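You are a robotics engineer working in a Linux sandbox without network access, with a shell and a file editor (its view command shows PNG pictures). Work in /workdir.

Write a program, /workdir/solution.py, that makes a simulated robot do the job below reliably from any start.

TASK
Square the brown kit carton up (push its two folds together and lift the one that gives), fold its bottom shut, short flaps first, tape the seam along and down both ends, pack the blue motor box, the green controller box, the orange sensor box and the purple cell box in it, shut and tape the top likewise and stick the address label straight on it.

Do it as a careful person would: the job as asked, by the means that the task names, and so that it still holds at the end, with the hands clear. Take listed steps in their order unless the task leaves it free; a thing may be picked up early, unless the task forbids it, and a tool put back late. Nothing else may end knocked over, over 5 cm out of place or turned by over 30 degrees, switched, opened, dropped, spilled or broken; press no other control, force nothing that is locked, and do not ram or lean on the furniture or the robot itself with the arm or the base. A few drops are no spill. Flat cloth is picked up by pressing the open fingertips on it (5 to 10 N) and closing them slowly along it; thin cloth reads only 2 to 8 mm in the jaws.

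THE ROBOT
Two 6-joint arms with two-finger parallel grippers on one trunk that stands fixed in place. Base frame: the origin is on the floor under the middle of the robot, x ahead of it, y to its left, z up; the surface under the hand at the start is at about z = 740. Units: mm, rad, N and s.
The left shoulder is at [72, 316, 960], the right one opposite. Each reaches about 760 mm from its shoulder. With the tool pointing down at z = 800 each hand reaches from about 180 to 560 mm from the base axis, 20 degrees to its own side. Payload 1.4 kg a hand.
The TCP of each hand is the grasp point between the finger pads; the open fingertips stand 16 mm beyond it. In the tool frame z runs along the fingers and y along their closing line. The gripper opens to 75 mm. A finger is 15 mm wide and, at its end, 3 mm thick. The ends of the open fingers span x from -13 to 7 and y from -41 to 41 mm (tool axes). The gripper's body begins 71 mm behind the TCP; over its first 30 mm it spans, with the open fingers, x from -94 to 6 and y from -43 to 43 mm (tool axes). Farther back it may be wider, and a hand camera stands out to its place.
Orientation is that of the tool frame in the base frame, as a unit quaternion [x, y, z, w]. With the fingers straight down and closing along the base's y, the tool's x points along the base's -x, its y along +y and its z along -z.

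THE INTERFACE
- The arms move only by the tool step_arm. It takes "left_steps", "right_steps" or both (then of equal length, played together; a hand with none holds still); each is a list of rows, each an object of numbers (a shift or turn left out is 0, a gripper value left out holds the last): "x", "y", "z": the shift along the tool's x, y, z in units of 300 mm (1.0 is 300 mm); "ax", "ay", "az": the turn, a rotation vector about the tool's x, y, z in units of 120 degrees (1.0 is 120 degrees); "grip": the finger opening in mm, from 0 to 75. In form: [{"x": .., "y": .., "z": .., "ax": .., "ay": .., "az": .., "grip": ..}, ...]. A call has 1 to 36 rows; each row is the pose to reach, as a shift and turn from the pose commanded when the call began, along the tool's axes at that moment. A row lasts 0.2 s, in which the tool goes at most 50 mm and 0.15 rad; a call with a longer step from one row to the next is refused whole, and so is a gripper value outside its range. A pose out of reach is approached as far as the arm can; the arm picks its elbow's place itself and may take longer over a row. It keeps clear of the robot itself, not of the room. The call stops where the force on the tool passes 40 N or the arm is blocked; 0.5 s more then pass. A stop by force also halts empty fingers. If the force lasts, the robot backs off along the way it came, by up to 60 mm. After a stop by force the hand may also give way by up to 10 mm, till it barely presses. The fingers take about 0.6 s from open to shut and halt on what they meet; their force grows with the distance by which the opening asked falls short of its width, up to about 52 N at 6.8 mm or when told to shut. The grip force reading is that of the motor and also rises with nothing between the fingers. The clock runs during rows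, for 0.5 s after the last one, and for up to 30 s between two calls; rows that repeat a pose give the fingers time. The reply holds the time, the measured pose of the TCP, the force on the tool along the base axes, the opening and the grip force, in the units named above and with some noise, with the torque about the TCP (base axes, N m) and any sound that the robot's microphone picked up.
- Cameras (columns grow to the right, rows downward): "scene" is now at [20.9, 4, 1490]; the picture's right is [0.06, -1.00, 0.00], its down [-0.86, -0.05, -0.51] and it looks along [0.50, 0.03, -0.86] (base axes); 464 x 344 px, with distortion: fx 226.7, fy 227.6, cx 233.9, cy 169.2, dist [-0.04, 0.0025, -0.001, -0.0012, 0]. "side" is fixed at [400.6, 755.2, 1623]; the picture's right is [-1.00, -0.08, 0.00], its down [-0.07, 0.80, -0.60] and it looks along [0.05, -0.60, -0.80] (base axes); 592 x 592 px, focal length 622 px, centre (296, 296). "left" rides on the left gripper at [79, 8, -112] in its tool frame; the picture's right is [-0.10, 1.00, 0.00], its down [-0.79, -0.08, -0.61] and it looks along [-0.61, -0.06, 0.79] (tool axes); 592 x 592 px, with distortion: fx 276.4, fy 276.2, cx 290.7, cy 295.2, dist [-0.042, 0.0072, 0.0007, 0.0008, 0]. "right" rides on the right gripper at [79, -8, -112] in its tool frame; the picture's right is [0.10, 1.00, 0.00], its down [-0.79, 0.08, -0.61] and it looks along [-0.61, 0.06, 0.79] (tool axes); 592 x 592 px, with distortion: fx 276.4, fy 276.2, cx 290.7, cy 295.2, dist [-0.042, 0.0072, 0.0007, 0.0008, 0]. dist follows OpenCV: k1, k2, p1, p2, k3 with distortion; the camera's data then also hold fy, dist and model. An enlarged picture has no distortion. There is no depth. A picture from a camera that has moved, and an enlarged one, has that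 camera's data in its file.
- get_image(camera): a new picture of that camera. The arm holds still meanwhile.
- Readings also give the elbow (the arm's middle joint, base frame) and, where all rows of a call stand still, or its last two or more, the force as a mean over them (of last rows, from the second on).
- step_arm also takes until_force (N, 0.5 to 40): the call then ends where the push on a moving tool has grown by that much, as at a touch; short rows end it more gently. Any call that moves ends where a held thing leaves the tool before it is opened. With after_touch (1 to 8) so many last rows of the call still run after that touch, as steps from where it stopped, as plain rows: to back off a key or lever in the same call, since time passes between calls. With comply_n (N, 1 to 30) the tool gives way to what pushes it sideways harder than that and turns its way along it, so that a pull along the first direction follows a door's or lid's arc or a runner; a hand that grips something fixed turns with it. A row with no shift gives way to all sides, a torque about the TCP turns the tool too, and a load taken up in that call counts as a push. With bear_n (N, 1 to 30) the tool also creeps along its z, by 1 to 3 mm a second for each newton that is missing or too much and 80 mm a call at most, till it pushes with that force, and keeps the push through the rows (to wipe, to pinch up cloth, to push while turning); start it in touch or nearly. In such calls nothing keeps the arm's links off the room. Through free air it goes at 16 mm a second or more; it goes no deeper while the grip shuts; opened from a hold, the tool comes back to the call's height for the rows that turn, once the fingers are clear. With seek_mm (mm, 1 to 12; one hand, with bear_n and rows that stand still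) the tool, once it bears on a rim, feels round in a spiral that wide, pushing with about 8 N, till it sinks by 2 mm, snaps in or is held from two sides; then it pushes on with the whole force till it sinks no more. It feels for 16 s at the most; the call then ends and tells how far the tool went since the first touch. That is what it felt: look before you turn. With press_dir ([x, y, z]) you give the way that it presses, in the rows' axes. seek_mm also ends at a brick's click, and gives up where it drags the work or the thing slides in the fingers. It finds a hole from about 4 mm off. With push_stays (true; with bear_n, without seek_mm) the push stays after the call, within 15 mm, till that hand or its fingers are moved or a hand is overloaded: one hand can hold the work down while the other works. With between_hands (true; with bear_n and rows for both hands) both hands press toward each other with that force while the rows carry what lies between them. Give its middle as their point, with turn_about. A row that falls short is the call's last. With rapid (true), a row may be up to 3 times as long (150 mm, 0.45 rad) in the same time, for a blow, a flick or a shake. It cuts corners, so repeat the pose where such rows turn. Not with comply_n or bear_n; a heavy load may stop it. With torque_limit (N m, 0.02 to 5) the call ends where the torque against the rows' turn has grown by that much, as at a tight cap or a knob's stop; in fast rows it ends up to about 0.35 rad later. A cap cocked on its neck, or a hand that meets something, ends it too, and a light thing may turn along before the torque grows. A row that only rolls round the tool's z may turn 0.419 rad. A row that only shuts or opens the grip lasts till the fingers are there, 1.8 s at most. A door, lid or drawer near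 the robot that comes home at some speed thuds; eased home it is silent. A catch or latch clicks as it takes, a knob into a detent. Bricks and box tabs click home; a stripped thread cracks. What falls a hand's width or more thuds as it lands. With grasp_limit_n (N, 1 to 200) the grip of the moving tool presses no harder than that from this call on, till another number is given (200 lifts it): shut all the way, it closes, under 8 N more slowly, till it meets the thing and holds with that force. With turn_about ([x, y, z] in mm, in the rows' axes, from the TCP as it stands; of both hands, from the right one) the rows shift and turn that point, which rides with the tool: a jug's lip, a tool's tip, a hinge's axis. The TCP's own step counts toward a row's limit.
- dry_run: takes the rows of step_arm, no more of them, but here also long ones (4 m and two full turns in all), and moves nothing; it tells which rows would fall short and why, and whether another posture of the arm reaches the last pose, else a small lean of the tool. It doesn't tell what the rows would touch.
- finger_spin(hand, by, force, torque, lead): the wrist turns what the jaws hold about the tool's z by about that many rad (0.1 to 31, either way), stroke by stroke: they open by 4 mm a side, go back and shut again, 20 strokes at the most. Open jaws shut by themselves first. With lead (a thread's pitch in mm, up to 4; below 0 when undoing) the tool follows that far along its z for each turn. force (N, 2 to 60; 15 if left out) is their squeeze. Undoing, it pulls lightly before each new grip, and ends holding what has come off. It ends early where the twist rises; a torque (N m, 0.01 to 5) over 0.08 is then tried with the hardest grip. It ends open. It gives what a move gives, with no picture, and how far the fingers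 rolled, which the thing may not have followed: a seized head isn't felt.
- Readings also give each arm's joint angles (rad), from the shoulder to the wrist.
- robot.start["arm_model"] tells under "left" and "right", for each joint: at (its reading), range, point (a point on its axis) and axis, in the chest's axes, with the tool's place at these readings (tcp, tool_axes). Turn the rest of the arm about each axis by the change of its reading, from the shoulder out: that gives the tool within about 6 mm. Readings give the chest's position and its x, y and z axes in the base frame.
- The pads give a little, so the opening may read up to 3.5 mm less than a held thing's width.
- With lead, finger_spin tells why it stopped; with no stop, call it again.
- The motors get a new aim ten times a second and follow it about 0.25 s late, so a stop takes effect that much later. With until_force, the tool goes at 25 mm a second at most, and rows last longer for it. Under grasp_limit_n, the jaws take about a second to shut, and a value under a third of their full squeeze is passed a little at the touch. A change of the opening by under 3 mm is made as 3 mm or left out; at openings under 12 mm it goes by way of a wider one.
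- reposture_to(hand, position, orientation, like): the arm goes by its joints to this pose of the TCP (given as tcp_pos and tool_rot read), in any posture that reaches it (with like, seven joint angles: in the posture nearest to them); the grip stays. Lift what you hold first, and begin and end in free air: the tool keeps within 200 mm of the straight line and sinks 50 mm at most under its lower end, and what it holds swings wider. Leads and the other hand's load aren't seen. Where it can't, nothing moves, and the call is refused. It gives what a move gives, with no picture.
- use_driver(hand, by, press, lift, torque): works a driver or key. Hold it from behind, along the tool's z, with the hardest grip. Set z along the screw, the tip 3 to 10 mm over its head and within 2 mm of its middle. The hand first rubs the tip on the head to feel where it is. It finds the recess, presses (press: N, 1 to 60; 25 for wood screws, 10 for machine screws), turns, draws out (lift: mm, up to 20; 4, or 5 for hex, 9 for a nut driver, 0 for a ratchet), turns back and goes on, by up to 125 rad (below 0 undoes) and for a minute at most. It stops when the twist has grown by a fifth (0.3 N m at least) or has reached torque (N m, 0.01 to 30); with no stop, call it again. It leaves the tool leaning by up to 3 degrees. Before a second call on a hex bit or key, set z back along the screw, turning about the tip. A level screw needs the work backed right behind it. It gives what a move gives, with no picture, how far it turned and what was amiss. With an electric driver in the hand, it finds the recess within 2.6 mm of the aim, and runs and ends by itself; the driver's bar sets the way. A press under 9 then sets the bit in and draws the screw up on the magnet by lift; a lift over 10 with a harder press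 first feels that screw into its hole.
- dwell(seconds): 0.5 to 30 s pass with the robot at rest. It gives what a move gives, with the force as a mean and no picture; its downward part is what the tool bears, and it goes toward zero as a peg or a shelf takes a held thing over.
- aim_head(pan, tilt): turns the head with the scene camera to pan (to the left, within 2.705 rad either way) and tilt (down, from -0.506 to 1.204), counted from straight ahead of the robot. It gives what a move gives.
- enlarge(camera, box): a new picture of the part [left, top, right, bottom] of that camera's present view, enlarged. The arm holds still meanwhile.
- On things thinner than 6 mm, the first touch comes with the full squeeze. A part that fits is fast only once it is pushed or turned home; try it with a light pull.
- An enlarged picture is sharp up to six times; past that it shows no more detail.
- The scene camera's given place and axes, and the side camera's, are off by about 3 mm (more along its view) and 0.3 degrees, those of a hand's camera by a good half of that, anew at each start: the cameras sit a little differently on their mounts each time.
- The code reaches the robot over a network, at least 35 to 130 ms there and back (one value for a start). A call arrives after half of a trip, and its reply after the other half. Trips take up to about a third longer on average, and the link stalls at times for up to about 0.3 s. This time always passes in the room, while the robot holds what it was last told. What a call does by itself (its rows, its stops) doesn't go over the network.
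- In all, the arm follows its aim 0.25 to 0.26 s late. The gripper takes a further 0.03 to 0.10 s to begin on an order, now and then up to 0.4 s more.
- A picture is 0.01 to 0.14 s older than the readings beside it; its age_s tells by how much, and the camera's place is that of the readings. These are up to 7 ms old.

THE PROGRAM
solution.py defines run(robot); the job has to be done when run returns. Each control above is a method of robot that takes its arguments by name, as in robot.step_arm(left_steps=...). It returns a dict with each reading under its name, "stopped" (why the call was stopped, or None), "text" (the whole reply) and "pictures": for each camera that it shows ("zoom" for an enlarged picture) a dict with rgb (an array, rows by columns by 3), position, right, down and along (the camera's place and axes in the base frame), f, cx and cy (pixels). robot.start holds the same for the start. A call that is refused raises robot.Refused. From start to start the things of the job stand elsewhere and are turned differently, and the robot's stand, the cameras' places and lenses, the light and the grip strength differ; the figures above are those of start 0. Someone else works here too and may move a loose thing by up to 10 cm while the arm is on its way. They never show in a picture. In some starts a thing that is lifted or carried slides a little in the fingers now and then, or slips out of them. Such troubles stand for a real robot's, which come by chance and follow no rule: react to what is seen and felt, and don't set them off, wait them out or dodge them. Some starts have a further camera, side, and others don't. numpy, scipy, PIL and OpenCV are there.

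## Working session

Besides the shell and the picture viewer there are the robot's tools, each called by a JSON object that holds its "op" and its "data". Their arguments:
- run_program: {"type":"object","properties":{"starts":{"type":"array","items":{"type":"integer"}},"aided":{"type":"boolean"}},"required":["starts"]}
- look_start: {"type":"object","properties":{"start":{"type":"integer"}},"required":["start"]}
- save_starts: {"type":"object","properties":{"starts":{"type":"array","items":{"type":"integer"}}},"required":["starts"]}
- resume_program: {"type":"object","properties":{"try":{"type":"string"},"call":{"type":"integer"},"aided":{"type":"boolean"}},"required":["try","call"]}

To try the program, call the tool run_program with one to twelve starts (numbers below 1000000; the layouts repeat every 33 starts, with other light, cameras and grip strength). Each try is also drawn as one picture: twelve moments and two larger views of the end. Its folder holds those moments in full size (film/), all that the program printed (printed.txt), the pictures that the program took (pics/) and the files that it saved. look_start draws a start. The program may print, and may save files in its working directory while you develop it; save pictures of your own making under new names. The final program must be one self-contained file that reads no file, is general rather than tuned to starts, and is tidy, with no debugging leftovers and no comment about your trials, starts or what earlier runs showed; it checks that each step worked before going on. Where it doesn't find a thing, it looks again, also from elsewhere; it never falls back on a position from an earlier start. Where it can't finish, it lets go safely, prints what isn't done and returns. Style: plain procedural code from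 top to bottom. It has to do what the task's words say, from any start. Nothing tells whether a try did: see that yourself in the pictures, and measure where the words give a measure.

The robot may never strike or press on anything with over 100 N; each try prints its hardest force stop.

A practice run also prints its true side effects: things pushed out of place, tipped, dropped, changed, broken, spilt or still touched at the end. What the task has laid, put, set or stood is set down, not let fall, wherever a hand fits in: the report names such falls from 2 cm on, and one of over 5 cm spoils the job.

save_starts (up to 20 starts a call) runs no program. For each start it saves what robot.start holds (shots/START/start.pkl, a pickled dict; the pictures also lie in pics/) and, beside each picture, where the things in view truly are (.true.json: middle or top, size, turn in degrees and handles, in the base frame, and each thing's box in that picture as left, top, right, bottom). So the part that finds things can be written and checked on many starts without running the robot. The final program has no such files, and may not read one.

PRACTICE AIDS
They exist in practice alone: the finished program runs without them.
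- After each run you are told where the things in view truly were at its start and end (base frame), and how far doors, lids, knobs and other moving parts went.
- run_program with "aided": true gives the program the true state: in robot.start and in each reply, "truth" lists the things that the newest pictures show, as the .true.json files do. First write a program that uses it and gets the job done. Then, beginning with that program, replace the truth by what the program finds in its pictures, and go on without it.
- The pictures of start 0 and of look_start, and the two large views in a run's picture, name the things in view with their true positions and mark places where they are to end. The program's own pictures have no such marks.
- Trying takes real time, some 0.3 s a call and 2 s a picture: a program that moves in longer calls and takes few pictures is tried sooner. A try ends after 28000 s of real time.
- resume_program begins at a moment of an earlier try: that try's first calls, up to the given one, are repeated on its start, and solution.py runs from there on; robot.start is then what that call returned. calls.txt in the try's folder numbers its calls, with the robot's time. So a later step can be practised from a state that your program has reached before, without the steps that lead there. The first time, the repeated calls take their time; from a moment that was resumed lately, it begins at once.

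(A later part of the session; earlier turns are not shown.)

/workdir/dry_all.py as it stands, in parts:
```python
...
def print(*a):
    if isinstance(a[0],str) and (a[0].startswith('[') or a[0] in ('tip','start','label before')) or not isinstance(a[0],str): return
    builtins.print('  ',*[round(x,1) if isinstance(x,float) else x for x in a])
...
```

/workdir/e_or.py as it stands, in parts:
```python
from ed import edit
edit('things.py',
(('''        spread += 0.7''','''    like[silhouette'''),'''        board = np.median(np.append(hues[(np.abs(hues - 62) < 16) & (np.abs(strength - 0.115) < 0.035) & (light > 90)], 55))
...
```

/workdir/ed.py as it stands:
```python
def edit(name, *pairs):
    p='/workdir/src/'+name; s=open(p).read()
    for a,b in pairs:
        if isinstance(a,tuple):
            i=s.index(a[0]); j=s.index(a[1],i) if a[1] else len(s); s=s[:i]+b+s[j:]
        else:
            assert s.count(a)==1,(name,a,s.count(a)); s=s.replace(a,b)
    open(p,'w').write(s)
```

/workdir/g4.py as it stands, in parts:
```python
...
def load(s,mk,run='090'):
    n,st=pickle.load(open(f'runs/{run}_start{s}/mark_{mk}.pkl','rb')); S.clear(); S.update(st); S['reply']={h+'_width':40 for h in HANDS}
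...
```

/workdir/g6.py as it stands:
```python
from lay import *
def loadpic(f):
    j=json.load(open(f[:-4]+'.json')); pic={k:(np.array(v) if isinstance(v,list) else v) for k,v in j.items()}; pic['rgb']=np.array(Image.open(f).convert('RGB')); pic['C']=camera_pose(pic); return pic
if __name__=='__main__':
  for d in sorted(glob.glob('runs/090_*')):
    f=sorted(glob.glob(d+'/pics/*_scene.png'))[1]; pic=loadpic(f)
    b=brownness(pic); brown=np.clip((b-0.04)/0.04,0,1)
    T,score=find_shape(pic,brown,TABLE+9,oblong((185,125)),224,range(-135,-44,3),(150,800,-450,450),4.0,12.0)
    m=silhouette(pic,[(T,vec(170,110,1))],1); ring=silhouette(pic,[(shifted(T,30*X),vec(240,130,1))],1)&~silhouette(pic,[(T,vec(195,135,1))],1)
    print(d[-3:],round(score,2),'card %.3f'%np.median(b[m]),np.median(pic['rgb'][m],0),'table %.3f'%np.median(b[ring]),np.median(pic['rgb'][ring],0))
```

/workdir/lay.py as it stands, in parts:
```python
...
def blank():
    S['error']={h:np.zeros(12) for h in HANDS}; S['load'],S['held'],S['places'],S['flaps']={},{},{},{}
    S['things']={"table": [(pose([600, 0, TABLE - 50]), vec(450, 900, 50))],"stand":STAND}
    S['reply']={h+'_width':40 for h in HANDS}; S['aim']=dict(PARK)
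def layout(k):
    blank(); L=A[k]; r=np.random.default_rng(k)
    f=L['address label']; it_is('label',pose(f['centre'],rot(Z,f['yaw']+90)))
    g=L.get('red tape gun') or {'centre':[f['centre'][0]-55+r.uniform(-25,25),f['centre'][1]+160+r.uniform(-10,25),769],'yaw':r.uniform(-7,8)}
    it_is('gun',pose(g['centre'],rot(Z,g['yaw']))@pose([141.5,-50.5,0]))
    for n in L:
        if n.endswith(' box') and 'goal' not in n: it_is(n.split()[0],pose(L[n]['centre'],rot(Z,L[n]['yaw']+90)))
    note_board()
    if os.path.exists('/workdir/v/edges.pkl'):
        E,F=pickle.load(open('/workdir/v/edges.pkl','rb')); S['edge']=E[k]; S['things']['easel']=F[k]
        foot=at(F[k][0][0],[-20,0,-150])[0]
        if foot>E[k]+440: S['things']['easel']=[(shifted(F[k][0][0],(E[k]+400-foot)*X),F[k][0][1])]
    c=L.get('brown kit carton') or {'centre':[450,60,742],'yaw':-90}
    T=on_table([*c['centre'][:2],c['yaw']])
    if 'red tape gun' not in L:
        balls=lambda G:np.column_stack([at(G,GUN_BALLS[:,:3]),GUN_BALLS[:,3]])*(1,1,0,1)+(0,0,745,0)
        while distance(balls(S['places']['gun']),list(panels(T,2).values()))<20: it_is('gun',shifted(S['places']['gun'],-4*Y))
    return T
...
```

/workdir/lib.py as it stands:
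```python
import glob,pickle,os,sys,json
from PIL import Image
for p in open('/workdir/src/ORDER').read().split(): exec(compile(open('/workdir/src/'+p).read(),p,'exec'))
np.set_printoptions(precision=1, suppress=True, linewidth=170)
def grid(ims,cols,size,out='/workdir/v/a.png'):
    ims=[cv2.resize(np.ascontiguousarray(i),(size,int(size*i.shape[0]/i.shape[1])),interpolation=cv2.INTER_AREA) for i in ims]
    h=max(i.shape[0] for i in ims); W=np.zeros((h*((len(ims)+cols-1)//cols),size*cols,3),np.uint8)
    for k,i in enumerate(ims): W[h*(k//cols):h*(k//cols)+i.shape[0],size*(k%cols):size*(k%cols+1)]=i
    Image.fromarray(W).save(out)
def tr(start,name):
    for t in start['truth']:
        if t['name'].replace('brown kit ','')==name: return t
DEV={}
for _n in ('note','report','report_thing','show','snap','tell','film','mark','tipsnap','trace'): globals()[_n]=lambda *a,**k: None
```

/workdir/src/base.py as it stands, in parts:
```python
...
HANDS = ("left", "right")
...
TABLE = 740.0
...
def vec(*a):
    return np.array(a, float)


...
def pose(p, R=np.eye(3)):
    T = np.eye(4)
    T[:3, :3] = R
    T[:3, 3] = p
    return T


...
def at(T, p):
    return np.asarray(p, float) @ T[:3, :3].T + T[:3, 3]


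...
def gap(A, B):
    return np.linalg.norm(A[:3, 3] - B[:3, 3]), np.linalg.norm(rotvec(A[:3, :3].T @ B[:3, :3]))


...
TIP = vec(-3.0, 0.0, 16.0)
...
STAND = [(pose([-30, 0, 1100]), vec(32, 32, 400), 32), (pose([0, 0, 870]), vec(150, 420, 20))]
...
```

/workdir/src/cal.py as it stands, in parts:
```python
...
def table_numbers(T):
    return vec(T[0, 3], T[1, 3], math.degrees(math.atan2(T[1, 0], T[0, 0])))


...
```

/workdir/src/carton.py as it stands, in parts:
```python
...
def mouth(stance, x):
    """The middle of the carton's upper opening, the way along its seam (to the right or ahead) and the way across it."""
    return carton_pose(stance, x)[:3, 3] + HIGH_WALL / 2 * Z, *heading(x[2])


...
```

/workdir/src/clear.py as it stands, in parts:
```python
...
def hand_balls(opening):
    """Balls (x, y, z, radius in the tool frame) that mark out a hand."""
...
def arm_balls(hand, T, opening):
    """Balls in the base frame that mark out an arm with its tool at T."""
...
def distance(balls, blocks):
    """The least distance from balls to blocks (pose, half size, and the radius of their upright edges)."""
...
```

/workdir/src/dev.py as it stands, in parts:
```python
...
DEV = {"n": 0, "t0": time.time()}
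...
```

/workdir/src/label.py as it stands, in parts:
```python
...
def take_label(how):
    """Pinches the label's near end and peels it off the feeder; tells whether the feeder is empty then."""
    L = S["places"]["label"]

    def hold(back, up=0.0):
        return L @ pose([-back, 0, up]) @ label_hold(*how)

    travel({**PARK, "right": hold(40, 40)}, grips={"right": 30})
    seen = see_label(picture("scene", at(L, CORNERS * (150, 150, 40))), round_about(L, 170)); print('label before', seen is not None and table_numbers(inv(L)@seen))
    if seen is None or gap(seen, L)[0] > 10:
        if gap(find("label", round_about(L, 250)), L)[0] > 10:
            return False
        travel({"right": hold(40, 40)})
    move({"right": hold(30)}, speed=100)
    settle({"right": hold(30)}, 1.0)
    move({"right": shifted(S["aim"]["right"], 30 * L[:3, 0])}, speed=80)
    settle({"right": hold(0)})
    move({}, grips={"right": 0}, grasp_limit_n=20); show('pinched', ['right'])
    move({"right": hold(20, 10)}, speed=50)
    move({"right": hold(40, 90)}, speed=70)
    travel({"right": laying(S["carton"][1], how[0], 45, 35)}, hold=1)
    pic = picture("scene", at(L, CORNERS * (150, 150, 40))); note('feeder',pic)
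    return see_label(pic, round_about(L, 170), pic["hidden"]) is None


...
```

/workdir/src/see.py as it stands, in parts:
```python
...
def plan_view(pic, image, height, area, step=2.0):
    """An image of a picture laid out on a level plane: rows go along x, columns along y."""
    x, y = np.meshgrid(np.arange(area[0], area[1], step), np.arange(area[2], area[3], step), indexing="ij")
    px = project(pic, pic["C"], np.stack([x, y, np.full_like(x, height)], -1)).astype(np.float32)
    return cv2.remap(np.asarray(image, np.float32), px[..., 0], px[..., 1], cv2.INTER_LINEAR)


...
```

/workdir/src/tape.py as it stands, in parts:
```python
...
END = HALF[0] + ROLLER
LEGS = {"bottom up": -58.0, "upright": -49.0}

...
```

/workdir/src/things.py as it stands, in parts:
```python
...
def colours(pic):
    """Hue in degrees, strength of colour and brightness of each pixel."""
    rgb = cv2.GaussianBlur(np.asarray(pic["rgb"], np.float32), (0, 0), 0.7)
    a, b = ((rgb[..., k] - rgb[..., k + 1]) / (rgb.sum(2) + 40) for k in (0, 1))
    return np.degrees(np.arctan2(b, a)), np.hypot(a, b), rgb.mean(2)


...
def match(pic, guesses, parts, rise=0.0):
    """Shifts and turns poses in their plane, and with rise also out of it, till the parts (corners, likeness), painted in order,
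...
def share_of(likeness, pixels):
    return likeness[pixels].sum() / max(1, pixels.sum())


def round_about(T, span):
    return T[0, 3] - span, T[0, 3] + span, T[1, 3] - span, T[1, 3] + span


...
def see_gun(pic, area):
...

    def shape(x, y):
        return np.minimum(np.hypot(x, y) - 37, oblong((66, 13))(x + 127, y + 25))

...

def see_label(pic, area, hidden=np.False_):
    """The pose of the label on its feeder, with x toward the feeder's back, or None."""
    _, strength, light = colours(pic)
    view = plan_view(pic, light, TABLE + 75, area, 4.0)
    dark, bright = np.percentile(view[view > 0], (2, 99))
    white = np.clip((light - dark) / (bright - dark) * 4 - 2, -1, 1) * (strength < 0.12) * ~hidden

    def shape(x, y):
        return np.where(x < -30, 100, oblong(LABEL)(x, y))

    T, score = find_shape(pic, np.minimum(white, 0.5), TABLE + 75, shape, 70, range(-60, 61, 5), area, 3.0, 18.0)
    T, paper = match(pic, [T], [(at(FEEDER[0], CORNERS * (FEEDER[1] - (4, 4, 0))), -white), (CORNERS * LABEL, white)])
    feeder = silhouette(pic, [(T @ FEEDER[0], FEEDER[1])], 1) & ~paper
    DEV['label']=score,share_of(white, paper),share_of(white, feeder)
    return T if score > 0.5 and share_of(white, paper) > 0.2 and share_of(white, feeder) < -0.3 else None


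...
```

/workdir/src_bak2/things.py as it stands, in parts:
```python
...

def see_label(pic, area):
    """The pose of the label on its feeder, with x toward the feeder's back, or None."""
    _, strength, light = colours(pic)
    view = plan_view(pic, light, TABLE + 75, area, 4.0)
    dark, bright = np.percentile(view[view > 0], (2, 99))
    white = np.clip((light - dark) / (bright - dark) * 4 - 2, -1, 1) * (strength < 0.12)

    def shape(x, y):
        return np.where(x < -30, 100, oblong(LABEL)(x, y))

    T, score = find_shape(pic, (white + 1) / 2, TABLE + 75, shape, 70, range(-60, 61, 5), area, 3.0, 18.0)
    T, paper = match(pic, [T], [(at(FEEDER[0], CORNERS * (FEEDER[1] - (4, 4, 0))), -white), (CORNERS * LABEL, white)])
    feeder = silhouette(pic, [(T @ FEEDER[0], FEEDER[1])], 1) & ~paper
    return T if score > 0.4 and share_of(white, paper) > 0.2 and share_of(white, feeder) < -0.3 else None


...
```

```bash
cd /workdir && python3 - <<'E'
from ed import edit
edit('things.py',
(('def see_label(pic, area, hidden=np.False_):','    def shape(x, y):\n        return np.where'),'''def see_label(pic, area):
    """The pose of the label on its dark feeder, with x toward the feeder's back, or None."""
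    _, strength, light = colours(pic)
    grey = (strength < 0.12) & ~pic["hidden"]
    view = plan_view(pic, light * grey, TABLE + 75, area, 4.0)
    white = np.clip((light / np.percentile(np.append(view[view > 60], 175), 70) - 0.8) / 0.15, -1, 1) * grey

'''),
("score > 0.5 and share_of(white, paper) > 0.2 and share_of(white, feeder) < -0.3","score > 0.65 and share_of(white, paper) > 0.3 and share_of(white, feeder) < -0.5"))
edit('label.py',('see_label(pic, round_about(L, 170), pic["hidden"])','see_label(pic, round_about(L, 170))'))
E
cat > l3.py <<'E'
from g6 import *
o=[]
for d,pics,L in pickle.load(open('v/labelpics.pkl','rb')):
    r=[]
    for p,a in zip(pics,((300,700,-640,-320),round_about(L,170))):
        p['hidden']=np.zeros(p['rgb'].shape[:2],bool); T=see_label(p,a); r.append('%.2f %.2f %.2f '%DEV['label']+('NONE' if T is None else '%.0f/%.0f'%(gap(T,L)[0],np.degrees(gap(T,L)[1]))))
    o.append(d[-3:]+' '+' ; '.join(r))
print('\n'.join(' || '.join(o[i:i+2]) for i in range(0,len(o),2)))
for f in sorted(glob.glob('runs/09[13]*/n*_feeder.pkl')):
    p,st,_=pickle.load(open(f,'rb')); T=see_label(p,round_about(st['places']['label'],170)); print(f[14:17],'%.2f %.2f %.2f'%DEV['label'],T is not None,end=' | ')
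print()
for f,a in (('032',(300, 700, -640, -320)),('033',(190, 720, -660, 660)),('037',(190, 720, -660, 660))):
    p=loadpic(f'runs/093_start236/pics/{f}_zoom.png'); p['hidden']=np.zeros(p['rgb'].shape[:2],bool); T=see_label(p,a); print(DEV['label'],table_numbers(T))
E
python3 l3.py
```

```text
198 0.89 0.91 -0.85 0/0 ; 0.86 0.86 -0.86 0/0 || 199 0.86 0.88 -0.85 0/0 ; 0.85 0.85 -0.86 0/0
204 0.87 0.89 -0.88 0/0 ; 0.85 0.84 -0.88 0/0 || 207 0.89 0.93 -0.83 0/0 ; 0.87 0.89 -0.85 0/0
215 0.86 0.87 -0.86 0/0 ; 0.81 0.80 -0.86 0/0 || 216 0.90 0.91 -0.83 0/0 ; 0.87 0.87 -0.84 0/0
218 0.86 0.88 -0.86 0/0 ; 0.82 0.80 -0.85 0/0 || 220 0.89 0.91 -0.84 0/1 ; 0.87 0.86 -0.84 1/1
225 0.88 0.92 -0.83 1/0 ; 0.86 0.87 -0.84 1/0 || 226 0.91 0.95 -0.84 0/0 ; 0.88 0.90 -0.86 1/0
230 0.88 0.89 -0.84 0/0 ; 0.83 0.83 -0.86 0/0 || 198 0.90 0.92 -0.85 0/0 ; 0.87 0.86 -0.85 0/0
199 0.86 0.87 -0.86 1/0 ; 0.84 0.85 -0.86 0/0 || 204 0.87 0.88 -0.88 0/1 ; 0.85 0.84 -0.87 1/0
207 0.89 0.93 -0.84 0/0 ; 0.87 0.89 -0.85 0/0 || 209 0.84 0.82 -0.88 0/0 ; 0.81 0.79 -0.88 0/0
212 0.88 0.90 -0.83 0/0 ; 0.85 0.82 -0.84 0/0 || 215 0.86 0.86 -0.85 0/1 ; 0.81 0.80 -0.85 0/0
216 0.90 0.91 -0.83 0/1 ; 0.86 0.87 -0.83 0/0 || 220 0.88 0.91 -0.85 0/0 ; 0.86 0.86 -0.85 0/0
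225 0.88 0.92 -0.83 0/0 ; 0.86 0.87 -0.83 0/1 || 226 0.91 0.96 -0.83 0/0 ; 0.88 0.90 -0.85 0/0
230 0.88 0.88 -0.84 0/0 ; 0.82 0.83 -0.85 0/0 || 231 0.87 0.86 -0.88 0/0 ; 0.83 0.81 -0.87 0/0
232 0.89 0.91 -0.85 0/0 ; 0.86 0.87 -0.85 0/0 || 233 0.89 0.94 -0.86 0/0 ; 0.88 0.88 -0.86 0/0
234 0.87 0.87 -0.88 1/0 ; 0.83 0.81 -0.89 1/1 || 235 0.91 0.94 -0.86 0/0 ; 0.86 0.89 -0.84 0/0
238 0.89 0.93 -0.87 1/1 ; 0.86 0.87 -0.87 0/1 || 239 0.88 0.93 -0.84 0/0 ; 0.86 0.87 -0.85 0/0
240 0.89 0.93 -0.84 0/0 ; 0.85 0.87 -0.85 0/0 || 241 0.90 0.95 -0.82 0/1 ; 0.86 0.89 -0.84 1/1
242 0.89 0.93 -0.85 0/0 ; 0.86 0.87 -0.86 0/0 || 243 0.85 0.86 -0.86 0/0 ; 0.81 0.81 -0.84 0/0
204 0.47 0.98 -0.16 False | 212 0.49 0.74 -0.22 False | 215 0.42 0.91 0.46 False | 216 0.42 0.90 -0.17 False | 220 0.55 0.82 -0.26 False | 225 0.54 0.70 -0.12 False | 226 0.44 0.53 -0.45 False | 230 0.42 0.90 0.07 False | 232 0.52 0.84 -0.26 False | 233 0.52 0.74 -0.31 False | 234 0.44 0.91 0.38 False | 238 0.45 0.88 -0.06 False | 239 0.51 0.89 -0.09 False | 243 0.56 0.80 -0.29 False | 
(0.8616273403167725, np.float64(0.8753204306896432), np.float64(-0.8302519812228719)) [ 437.9 -536.5    2. ]
(0.8834292888641357, np.float64(0.9442010301779117), np.float64(-0.7931904164896689)) [ 437.2 -536.9    3.5]
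(0.865985631942749, np.float64(0.9341614717292468), np.float64(-0.7630765783767913)) [ 435.8 -534.     3.5]
```

```bash
cd /workdir && sed -i 's/score > 0.65 and share_of(white, paper)/score > 0.68 and share_of(white, paper)/; /DEV\[.label.\]=score/d' src/things.py && cat > l5.py <<'E'
from lay import *
import re
blank()
def info(h,T,w):
    B=arm_balls(h,T,w); d=[[distance(b[None],[blk]) for b in B] for blk in STAND]; k,i=np.unravel_index(np.argmin(d),np.shape(d))
    return np.min(d),k,i-len(hand_balls(w)),B[i]
rd=lambda l,k:np.array(eval(re.search(k+r': (\[[^\]]*\])',l)[1]))
seen=set()
for f in ['runs/038_start53','runs/064_start45','runs/067_start45','runs/090_start226','runs/091_start230','runs/093_start241']:
    for l in open(f+'/log.txt'):
        if "robot's body" in l:
            T=pose(rd(l,'right_tcp_pos'),Rotation.from_quat(rd(l,'right_tool_rot')).as_matrix()); m=re.search(r'approached as far as the arm can: ([^|]*)',l)[1]
            key=(f,tuple((T[:3,3]/15).round()))
            if key in seen: continue
            seen.add(key); print(f[5:],l.split()[0],T[:3,3],rd(l,'right_joint angles').round(2).tolist(),*info('right',T,float(re.search(r'right_width: ([-0-9.]+)',l)[1])),m[:8],m[-26:])
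# nearest poses that were allowed
R=[]
for f in glob.glob('runs/09[13]*/log.txt'):
    for l in open(f):
        if 'right_tcp_pos' in l and "robot's body" not in l:
            for h in HANDS:
                p=rd(l,h+'_tcp_pos')
                if p[0]<330 and p[2]<900:
                    T=pose(p,Rotation.from_quat(rd(l,h+'_tool_rot')).as_matrix()); R.append((distance(arm_balls(h,T,20),STAND),f[5:17],l.split()[0],h,T,rd(l,h+'_joint angles')))
R.sort(key=lambda r:r[0]); seen=set()
for r in R:
    key=(r[1],r[3],tuple((r[4][:3,3]/40).round()))
    if key in seen: continue
    seen.add(key); print('ok',r[1],r[2],r[3],r[4][:3,3],r[5].round(2).tolist(),*info(r[3],r[4],20))
    if len(seen)>12: break
E
python3 l5.py
```

```text
038_start53 #26 [ 330.3 -138.6  770.4] [0.43, 0.67, 0.0, 1.85, 0.7, 1.38, 0.04] 25.0 1 0 [  78.2 -291.6  960.    45. ] row 6 (r  by 7.0 mm and 0.017 rad) 
038_start53 #33 [ 425.5 -268.7  791.8] [-0.09, 1.08, 0.0, 1.12, 1.34, 1.03, -0.58] 25.0 1 0 [  79.9 -301.8  960.    45. ] row 4 (r rt by 8.0 mm and 0.0 rad) 
038_start53 #36 [ 426.3 -261.6  786.5] [-0.09, 1.09, 0.0, 1.13, 1.32, 1.0, -0.57] 25.0 1 0 [  79.9 -301.8  960.    45. ] row 1 (r  by 8.0 mm and 0.035 rad) 
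090_start226 #125 [ 287.6 -108.6  783.3] [0.45, 0.24, 0.0, 2.8, -0.52, 1.38, 1.28] 8.467830877575949 1 -1 [ 181.5 -102.6  876.2   23. ] row 3 (r t by 14.0 mm and 0.0 rad) 
090_start226 #139 [ 285.6 -123.7  781.1] [0.39, 0.24, 0.0, 2.83, -0.52, 1.34, 1.23] 6.961092999348011 1 -1 [ 180.  -116.9  874.5   23. ] row 1 (r rt by 3.0 mm and 0.0 rad) 
091_start230 #47 [ 303.4 -232.   782.2] [0.29, 0.13, 0.0, 2.59, 0.07, 1.7, 0.38] 14.923667943038765 1 -1 [ 187.9 -221.3  862.7   23. ] row 4 (r t by 18.0 mm and 0.0 rad) 
091_start230 #506 [ 304.8 -229.   761.5] [0.3, 0.22, 0.0, 2.62, -0.05, 1.7, 0.38] 16.62043785112435 1 -1 [ 188.6 -219.2  841.1   23. ] row 1 (r  by 4.0 mm and 0.017 rad) 
093_start241 #60 [ 269.6 -209.9  781.3] [-0.04, 0.29, 0.0, 2.58, 0.14, 0.98, 0.19] 3.257070029541211 1 -1 [ 176.3 -258.2  875.5   23. ] row 5 (r t by 10.0 mm and 0.0 rad) 
093_start241 #138 [ 272.1 -227.2  776.1] [-0.11, 0.35, 0.0, 2.52, 0.21, 0.97, 0.07] 8.13489169852005 1 -1 [ 181.1 -278.9  870.9   23. ] row 4 (r t by 11.0 mm and 0.0 rad) 
093_start241 #164 [ 272.1 -239.8  776.3] [-0.16, 0.36, 0.0, 2.49, 0.27, 0.97, -0.0] 9.021650006352047 1 -1 [ 182.  -292.1  871.6   23. ] row 3 (r rt by 7.0 mm and 0.0 rad) 
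ok 093_start241 #123 right [ 269.8 -211.2  802.9] [-0.05, 0.2, 0.0, 2.55, 0.26, 0.98, 0.18] 4.42700747208189 1 -1 [ 176.5 -259.7  897.1   23. ]
ok 091_start225 #304 left [236.4 403.6 766.9] [-0.35, 0.41, 0.0, 2.35, 0.52, 1.65, -0.56] 6.120600219805169 1 -1 [178.7 417.7 895.   23. ]
ok 093_start241 #149 right [ 272.7 -230.4  798.9] [-0.12, 0.25, 0.0, 2.5, 0.32, 0.98, 0.06] 7.879897871047785 1 -1 [ 180.7 -281.3  893.1   23. ]
ok 093_start241 #167 right [ 273.8 -215.1  779.6] [-0.09, 0.36, 0.0, 2.51, 0.2, 0.93, 0.09] 10.54557619807764 1 -1 [ 183.5 -272.   872.    23. ]
ok 091_start225 #479 right [ 272.8 -390.6  815.7] [-1.08, 0.35, 0.0, 2.63, 0.11, 0.65, 0.5] 11.101104768367215 1 -1 [ 175.6 -357.3  912.5   23. ]
ok 091_start230 #343 left [263.5 391.2 766.1] [-0.34, 0.35, 0.0, 2.39, 0.41, 1.55, -0.52] 12.881825120659983 1 -1 [185.9 408.3 882.8  23. ]
ok 091_start230 #525 right [ 274.7 -446.1  818.5] [-1.18, 0.26, 0.0, 2.9, -0.65, 0.76, 0.79] 13.601611469104341 1 -1 [ 186.6 -356.   882.1   23. ]
ok 091_start225 #282 left [220.9 302.  773.6] [0.03, 0.44, 0.0, 2.34, 0.66, 1.59, -0.08] 13.640170974366669 1 -1 [181.3 307.3 909.   23. ]
ok 091_start230 #50 right [ 302.2 -232.6  780.8] [0.29, 0.13, 0.0, 2.59, 0.07, 1.7, 0.37] 14.073218240814327 1 -1 [ 187.1 -221.7  861.8   23. ]
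ok 091_start230 #51 right [ 299.7 -234.4  820.4] [0.29, -0.01, 0.0, 2.52, 0.3, 1.7, 0.37] 15.265843632 1 -1 [ 185.9 -223.2  903.2   23. ]
ok 091_start230 #505 right [ 304.  -231.   761.3] [0.3, 0.22, 0.0, 2.62, -0.05, 1.7, 0.37] 16.002940688312997 1 -1 [ 188.  -220.9  841.1   23. ]
ok 091_start230 #527 right [ 305.1 -446.2  816.1] [-1.04, 0.34, 0.0, 2.87, -0.81, 0.83, 0.94] 18.129578857922418 1 15 [ 148.6 -452.3  933.4   36. ]
ok 091_start230 #45 right [ 304.5 -233.5  823.8] [0.28, -0.02, 0.0, 2.51, 0.3, 1.7, 0.39] 19.483712596905413 1 -1 [ 189.7 -220.9  905.    23. ]
```

```bash
cd /workdir && cat > l6.py <<'E'
import glob,re,sys
for d in sorted(glob.glob('runs/09[13]_*')):
    L=open(d+'/out.txt').read().split('\n'); cur=None
    for l in L:
        m=re.match(r"\[(\d+)\] (\d+) ([0-9.]+) (\{.*\}) carton (None|\(.*?\)) (.*)",l)
        if not m: 
            if cur and l.startswith('tip ') or cur and 'mark' in l:
                if any(a==18 for a,*_ in cur):
                    top='ltf=9' in cur[0][4] or 'rtf=9' in cur[0][4]; e='t' if top else 'b'
                    def fl(s,k):
                        m=re.search(k+e+r'f=([-0-9.]+)',s); return '%2.0f'%float(m[1]) if m else ' ?'
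                    last={a:(p,lg,c,s) for a,p,lg,c,s in cur}; c0=cur[0][3]
                    print(d[5:8],d[-3:],e,len(cur),' '.join('%d:%s/%s(%s)'%(a,fl(s,'b'),fl(s,'f'),'%+.0f'%(c[0][1]-c0[0][1]) if c and c0 else '?') for a,(p,lg,c,s) in last.items() if a in (18,30,43,58,74)),'P',[last[a][0] for a in (30,58,90) if a in last],'alongL',[int(last[a][1]['l'][0][1]) for a in (30,43,58) if a in last],'R',[int(last[a][1]['r'][0][1]) for a in (30,43,58) if a in last])
                cur=None
            continue
        if int(m[2])==6: cur=[]
        if cur is not None: cur.append((int(m[2]),float(m[3]),eval(m[4]),eval(m[5]),m[6]))
E
python3 l6.py
```

```text
091 198 b 7 18:23/21(+0) 30:31/30(+0) 43:41/40(+0) 58:58/57(+0) 74:78/75(-1) P [6.8, 6.8, 7.1] alongL [-3, -3, -4] R [-5, -4, -5]
091 198 t 7 18:21/25(-1) 30:30/34(-1) 43:41/44(-1) 58:58/61(-1) 74:76/82(-1) P [7.0, 7.0, 7.1] alongL [-4, -4, -5] R [-8, -7, -8]
091 198 t 7 18:89/90(+0) 30:89/90(+0) 43:89/90(+0) 58:89/90(+0) 74:89/90(+0) P [3.0, 3.0, 3.0] alongL [-2, -5, 2] R [-3, -1, 7]
091 198 t 7 18:89/90(+0) 30:89/90(+0) 43:89/90(+0) 58:89/90(+0) 74:89/90(+0) P [3.2, 3.0, 3.0] alongL [0, -2, -1] R [1, -1, 7]
091 198 t 7 18:89/90(+0) 30:89/90(+0) 43:89/90(+0) 58:89/90(+0) 74:89/90(+0) P [3.0, 3.0, 3.0] alongL [1, -3, 1] R [-2, -2, 7]
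091 198 t 7 18:90/90(+0) 30:90/90(+0) 43:90/90(+0) 58:90/90(+0) 74:90/90(+0) P [3.0, 3.0, 3.0] alongL [-1, -4, 0] R [-2, 0, 5]
091 204 b 7 18:18/21(-2) 30:25/31(-4) 43:41/43(-4) 58:58/59(-4) 74:75/77(-5) P [7.0, 6.8, 6.8] alongL [1, -1, -2] R [-8, -7, -7]
091 204 t 7 18:20/20(+0) 30:29/30(+0) 43:40/43(+0) 58:56/60(+0) 74:78/87(+0) P [7.1, 7.0, 6.8] alongL [0, 0, 0] R [-5, -5, -6]
091 209 b 7 18:21/19(+0) 30:28/29(+0) 43:38/40(-1) 58:58/56(-1) 74:82/76(-1) P [6.8, 6.8, 7.2] alongL [1, 0, -1] R [-2, -1, -3]
091 212 b 7 18:21/21(+0) 30:31/29(-1) 43:42/41(-1) 58:58/58(-1) 74:75/73(-2) P [6.7, 6.9, 7.4] alongL [-2, -2, -4] R [-5, -5, -6]
091 212 t 7 18:21/23(+0) 30:28/32(+0) 43:41/42(+0) 58:57/62(+0) 74:73/81(+0) P [6.9, 7.6, 7.9] alongL [-2, -2, -2] R [-10, -11, -12]
091 215 b 7 18:21/20(+0) 30:28/29(+0) 43:42/39(+0) 58:57/54(+0) 74:75/72(-1) P [6.7, 6.4, 7.2] alongL [-1, -2, -3] R [-6, -6, -7]
091 215 t 7 18:18/21(+0) 30:26/31(+0) 43:39/41(+0) 58:55/61(+0) 74:76/83(+0) P [7.0, 7.4, 7.6] alongL [-1, -1, -2] R [-3, -4, -5]
091 216 b 7 18:21/20(+0) 30:30/29(+0) 43:40/41(-2) 58:58/58(-2) 74:80/74(-2) P [6.8, 6.8, 7.4] alongL [1, -1, -2] R [-2, -1, -2]
091 216 t 7 18:19/21(+0) 30:27/31(+0) 43:40/43(+0) 58:57/63(+0) 74:74/89(+0) P [7.2, 7.7, 7.7] alongL [-1, 0, -1] R [-2, -2, -4]
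091 220 b 7 18:20/18(+0) 30:30/28(+0) 43:42/41(+0) 58:59/57(+0) 74:82/77(+0) P [7.5, 7.6, 7.6] alongL [-3, -3, -4] R [1, 0, -1]
091 220 t 7 18:21/20(+0) 30:29/29(+0) 43:40/42(+0) 58:57/62(+0) 74:73/84(+0) P [6.9, 7.5, 8.3] alongL [-1, -1, -2] R [-5, -6, -8]
091 225 b 7 18:23/22(+0) 30:30/30(-1) 43:40/41(-2) 58:57/56(-2) 74:79/76(-2) P [6.5, 6.7, 6.7] alongL [-2, -3, -4] R [-9, -8, -8]
091 225 t 7 18:21/23(+0) 30:29/32(+0) 43:41/43(+0) 58:55/62(+0) 74:74/86(+0) P [7.0, 7.2, 7.8] alongL [0, 1, 0] R [-9, -9, -9]
091 226 b 7 18:22/20(+0) 30:31/28(+0) 43:45/39(+0) 58:60/53(+0) 74:87/75(+0) P [6.7, 6.5, 6.8] alongL [-4, -4, -5] R [-2, -3, -3]
091 226 t 7 18:19/22(+0) 30:28/32(+0) 43:39/45(+0) 58:55/64(+0) 74:75/87(+0) P [7.0, 7.8, 7.6] alongL [-2, -1, -2] R [-4, -4, -6]
091 230 b 7 18:23/19(+0) 30:32/28(+0) 43:43/40(+0) 58:59/55(+0) 74:85/72(+1) P [6.9, 6.6, 7.4] alongL [-4, -4, -5] R [0, 0, -2]
091 230 t 7 18:22/21(-1) 30:31/32(-1) 43:42/45(-1) 58:58/63(-1) 74:77/86(-1) P [7.1, 7.3, 7.3] alongL [-3, -3, -3] R [-9, -8, -9]
093 231 b 7 18:23/20(+0) 30:31/30(+0) 43:42/40(-1) 58:57/55(-1) 74:81/74(-1) P [6.8, 6.6, 7.4] alongL [-3, -4, -5] R [-7, -6, -7]
093 232 b 7 18:19/18(+0) 30:30/26(+0) 43:42/40(+0) 58:60/56(+1) 74:90/78(+3) P [7.1, 7.2, 7.1] alongL [-1, -1, -1] R [7, 6, 4]
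093 232 t 16 18:18/22(+0) 30:24/34(+0) 43:41/48(+0) 58:62/70(+0) 74:81/88(+0) P [7.9, 8.9, 8.9] alongL [-1, -1, -1] R [12, 11, 9]
093 233 b 7 18:19/21(+0) 30:28/29(-1) 43:36/42(-2) 58:54/59(-3) 74:72/78(-3) P [6.7, 7.1, 7.7] alongL [-1, -2, -5] R [-11, -10, -9]
093 233 t 7 18:21/20(-1) 30:29/30(-1) 43:40/43(-1) 58:55/61(-1) 74:74/84(-1) P [6.9, 7.2, 7.7] alongL [-3, -2, -3] R [-14, -14, -14]
093 234 b 18 18:14/15(+1) 30:15/15(+1) 43:17/ 6(-1) 58:18/ 6(+1) 74:19/ 5(+5) P [13.0, 13.0] alongL [16, 19, 46] R [26, 65, 62]
093 234 b 7 18:24/19(+0) 30:31/26(+0) 43:43/38(+0) 58:61/54(+1) 74:79/73(+1) P [6.3, 6.6, 6.9] alongL [-3, -3, -3] R [0, -1, -3]
093 234 b 7 18:50/53(+0) 30:50/53(+0) 43:51/53(-1) 58:64/61(-2) 74:77/74(+0) P [3.0, 3.0, 3.7] alongL [-3, -3, -5] R [-3, 2, 4]
093 234 t 7 18:20/23(+0) 30:29/32(+0) 43:40/47(+0) 58:56/60(+0) 74:74/82(+0) P [7.0, 6.7, 7.6] alongL [-2, -2, -4] R [-7, -7, -8]
093 235 b 7 18:22/22(+0) 30:30/31(-2) 43:38/41(-2) 58:58/57(-3) 74:75/75(-4) P [6.4, 6.8, 7.2] alongL [-1, -2, -4] R [-11, -10, -10]
093 238 b 8 18:23/21(+0) 30:31/32(-1) 43:38/42(-1) 58:60/56(-1) 74:85/79(-4) P [6.7, 6.1, 6.1] alongL [-4, -4, -5] R [-10, -9, -10]
093 238 t 8 18:22/24(+0) 30:30/32(+0) 43:42/44(+0) 58:56/60(+0) 74:75/86(+0) P [6.6, 6.2, 6.4] alongL [-3, -2, -3] R [-12, -11, -13]
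093 239 b 7 18:20/20(+1) 30:29/28(+1) 43:39/40(+0) 58:56/57(+0) 74:75/76(+0) P [6.7, 6.8, 7.3] alongL [0, -1, -3] R [-1, -1, -3]
093 239 t 7 18:20/21(+0) 30:30/30(+0) 43:39/41(+0) 58:60/55(+0) 74:79/77(+0) P [6.6, 6.8, 7.3] alongL [-4, -3, -5] R [-6, -6, -7]
093 240 b 7 18:21/20(+0) 30:28/28(+0) 43:38/40(+0) 58:57/57(+0) 74:82/78(+1) P [6.8, 7.3, 7.6] alongL [1, 0, -1] R [1, 1, -1]
093 240 t 7 18:19/20(+0) 30:28/31(+0) 43:39/41(+0) 58:58/64(+0) 74:80/89(+0) P [7.3, 8.1, 8.0] alongL [-1, -1, -2] R [1, 1, -1]
093 242 b 15 18:20/22(+0) 30:22/34(-5) 43:23/56(-15) 58:33/74(-20) 74:41/81(-32) P [6.8, 7.1, 5.4] alongL [5, 8, 1] R [-5, 5, 6]
093 243 b 7 18:21/22(+0) 30:28/31(-2) 43:39/41(-2) 58:60/56(-2) 74:74/74(-3) P [6.6, 6.5, 7.1] alongL [-2, -3, -5] R [-10, -9, -10]
093 243 t 7 18:20/20(+0) 30:29/30(+0) 43:40/44(+0) 58:56/62(+0) 74:74/83(+0) P [7.0, 7.4, 7.0] alongL [-1, -1, -2] R [-13, -12, -14]
```

```bash
cd /workdir && cat > l7.py <<'E'
from lay import *
blank()
d,a,b=sys.argv[1],int(sys.argv[2]),int(sys.argv[3]); x=vec(*map(float,sys.argv[4:8])); o,u,w=mouth('bottom up',x); F=np.array([u,w,Z])
for l in open(f'runs/{d}/rec.jsonl'):
    r=json.loads(l)
    if a<=r['n']<=b:
        T={t['name'].replace('brown kit ',''):t for t in r['truth']}
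        s='%d '%r['n']
        for h in HANDS:
            p=F@(at(np.array(r[h]['T']),TIP)-o); q=F@(at(np.array(r[h]['aim']),TIP)-o)
            s+=f" {h[0]} {p} aim-{q-p} F {F@r[h]['F']}"
        print(s,[ (k[7:].replace(' flap',''),F@(t['centre']-o)) for k,t in T.items() if k in('carton back bottom flap',)])
E
python3 l7.py 093_start242 135 141 430.8 -1.8 -21.6 87.8; grep -B3 -m1 " 6 7.8 " runs/093_start243/out.txt | cut -c1-120; grep -n -A12 -m1 " 6 7.8 " runs/093_start234/out.txt | cut -c1-200
```

```text
135  l [-8.8 91.2 60.1] aim-[-1.3  0.  -0.8] F [1.8 2.  0.8] r [-11.7 -93.6  58.5] aim-[1.8 2.3 0.8] F [-1.8 -2.3 -0.5] [('back bottom', array([ 6.1, 77.5, 37. ]))]
136  l [-10.7  71.5  60.3] aim-[ -4.6 -11.6   0.9] F [2.7 3.7 1.1] r [ -9.8 -74.4  59.7] aim-[ 0.7 11.2  7.6] F [-3.1 -6.  -2.4] [('back bottom', array([ 4.2, 71.4, 37. ]))]
137  l [-13.3  57.4  57.7] aim-[-13.6 -27.7  -0.1] F [3.2 7.1 2.1] r [ -8.7 -55.   65.2] aim-[-2.8 15.7  6.2] F [ 2.2 -3.9  4.3] [('back bottom', array([ 4.4, 62.8, 35. ]))]
138  l [-12.1  51.   50.1] aim-[-15.  -25.7  -3.6] F [4.7 7.  3. ] r [ -8.  -46.3  58.7] aim-[-6.4  8.4 -5.5] F [-4.3 -7.1  0.7] [('back bottom', array([ 6.4, 55. , 34. ]))]
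139  l [-12.4  50.2  37.7] aim-[-16.2 -30.1  -6.2] F [1.3 8.3 2.6] r [ -8.  -39.9  48.6] aim-[-8.   8.1 -9.9] F [ 0.5 -5.1  5.2] [('back bottom', array([ 7.1, 47.8, 34. ]))]
140  l [-11.   46.5  39.3] aim-[-19.1 -34.5  -2.7] F [-2.6  7.3  1.4] r [ -8.2 -39.8  45.5] aim-[-8.5  9.2 -7.4] F [ 1.7 -4.   4.2] [('back bottom', array([ 6.9, 45.5, 34. ]))]
141  l [-11.5  42.7  41.8] aim-[-18.7 -35.3  -0.5] F [3.1 7.7 3.3] r [ -8.6 -40.   42.5] aim-[-7.9 10.6 -3.4] F [-0.5 -6.2  3.8] [('back bottom', array([ 7.1, 42.4, 35. ]))]
[114] slid l tip [356.3 -53.4 961. ] off [-3.8  2.  -1.9] roff [ 0.2  0.7 -0.6] F [-0.6  2.7 -1.5] w 2.8 m 0.78 
[118] SEEN bottom up [429.9  -5.5 -21.9  88.9] share 0.86 
[120] stayed [-0.5 -0.3 -0.5 -0.2] 100/112
[122] 6 7.8 {'l': ([-3.0, -2.0], 0.5), 'r': ([-1.0, -4.0], 0.5)} carton ([395.0, -76.0, 866.0], -21.0, 90) bbf=6.1 btf=1
82:[156] 6 7.8 {'l': ([-2.0, -0.0], 0.5), 'r': ([-1.0, -3.0], 0.5)} carton ([397.0, -71.0, 866.0], -21.0, 90) bbf=5.4 btf=1.2 bw=91.6 fbf=6.3 ftf=1.3 lbf=79.4 lw=88.4 rbf=77.9 rw=88.4
83-[157] 18 7.8 {'l': ([2.0, 1.0], 0.5), 'r': ([1.0, -5.0], 0.5)} carton ([399.0, -70.0, 866.0], -21.0, 90) bbf=13.6 btf=1.8 bw=90.2 fbf=14.7 lbf=79.4 lw=89.8 rbf=78.4 rw=89.8
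84-[158] 30 8.6 {'l': ([10.0, 15.0], 0.6), 'r': ([8.0, 29.0], -0.1)} carton ([399.0, -70.0, 866.0], -21.0, 90) bbf=14.7 btf=1.8 bw=90.0 fbf=13.6 lbf=79.4 lw=90.0 rbf=78.6 rw=90.0
85-[159] 30 10.9 {'l': ([10.0, 16.0], 1.9), 'r': ([8.0, 29.0], 1.6)} carton ([399.0, -70.0, 866.0], -21.0, 90) bbf=14.9 btf=1.8 bw=90.0 fbf=14.0 lbf=79.5 lw=90.0 rbf=78.7 rw=90.0
86-[160] 30 13.0 {'l': ([10.0, 16.0], 3.0), 'r': ([8.0, 27.0], 3.0)} carton ([399.0, -70.0, 866.0], -21.0, 90) bbf=15.2 btf=1.9 bw=90.0 fbf=14.7 lbf=79.5 lw=90.0 rbf=78.9 rw=90.0
87-[161] 30 13.0 {'l': ([10.0, 16.0], 3.0), 'r': ([8.0, 26.0], 3.0)} carton ([399.0, -70.0, 866.0], -21.0, 90) bbf=15.4 btf=1.9 bw=90.0 fbf=15.0 lbf=79.6 lw=90.0 rbf=79.1 rw=90.0
88-[162] 43 13.0 {'l': ([18.0, 19.0], 0.5), 'r': ([1.0, 64.0], 0.5)} carton ([398.0, -72.0, 866.0], -23.0, 90) bbf=16.0 bw=90.0 fbf=5.6 lbf=79.8 lw=90.0 rbf=79.5 rw=90.0
89-[163] 43 13.0 {'l': ([17.0, 19.0], 2.4), 'r': ([0.0, 65.0], 3.0)} carton ([398.0, -72.0, 866.0], -23.0, 90) bbf=16.4 bw=90.0 fbf=5.6 lbf=80.1 lw=90.0 rbf=79.7 rw=90.0
90-[164] 43 13.0 {'l': ([17.0, 19.0], 3.0), 'r': ([0.0, 65.0], 3.0)} carton ([398.0, -72.0, 866.0], -23.0, 90) bbf=16.9 bw=90.0 fbf=5.6 lbf=80.3 lw=90.0 rbf=80.0 rw=90.0
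91-[165] 43 13.0 {'l': ([17.0, 19.0], 3.0), 'r': ([1.0, 65.0], 3.0)} carton ([398.0, -72.0, 866.0], -23.0, 90) bbf=17.3 bw=90.0 fbf=5.6 lbf=80.5 lw=90.0 rbf=80.2 rw=90.0
92-[166] 58 13.0 {'l': ([11.0, 46.0], 3.0), 'r': ([-2.0, 62.0], 3.0)} carton ([398.0, -70.0, 866.0], -23.0, 90) bbf=17.3 btf=1.7 bw=90.0 fbf=5.9 ftf=-1.1 lbf=80.8 lw=90.0 rbf=80.4 rw=90.0
93-[167] 58 13.0 {'l': ([11.0, 46.0], 3.0), 'r': ([-2.0, 62.0], 3.0)} carton ([398.0, -70.0, 866.0], -23.0, 90) bbf=17.4 btf=1.7 bw=90.0 fbf=5.9 ftf=-1.1 lbf=80.8 lw=90.0 rbf=80.5 rw=90.0
94-[168] 58 13.0 {'l': ([11.0, 46.0], 3.0), 'r': ([-2.0, 62.0], 3.0)} carton ([399.0, -70.0, 866.0], -23.0, 90) bbf=17.5 btf=1.7 bw=90.0 fbf=5.9 ftf=-1.2 lbf=80.9 lw=90.0 rbf=80.5 rw=90.0
```

```bash
cd /workdir && ls runs/093_start242/*.png | tail -8; python3 - <<'E'
from lib import *
fs=sorted(glob.glob('runs/093_start242/film/*'))
print(fs)
ims=[np.uint8(np.clip(pickle.load(open(f'runs/093_start242/n0{n}_carton.pkl','rb'))[0][0]['rgb'],0,255)) for n in (132,134,156)]
grid(ims,3,464)
E
```

```text
runs/093_start242/film.png
runs/093_start242/s0063_slid.png
runs/093_start242/s0082_over.png
runs/093_start242/s0096_li.png
runs/093_start242/s0098_tu.png
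runs/093_start242/s0100_do.png
runs/093_start242/s0117_deep.png
runs/093_start242/s0122_short.png
['runs/093_start242/film/00_0s.png', 'runs/093_start242/film/01_10s.png', 'runs/093_start242/film/02_28s.png', 'runs/093_start242/film/03_45s.png', 'runs/093_start242/film/04_63s.png', 'runs/093_start242/film/05_82s.png', 'runs/093_start242/film/06_116s.png', 'runs/093_start242/film/07_137s.png', 'runs/093_start242/film/08_160s.png', 'runs/093_start242/film/09_192s.png', 'runs/093_start242/film/10_231s.png', 'runs/093_start242/film/11_249s.png']
```

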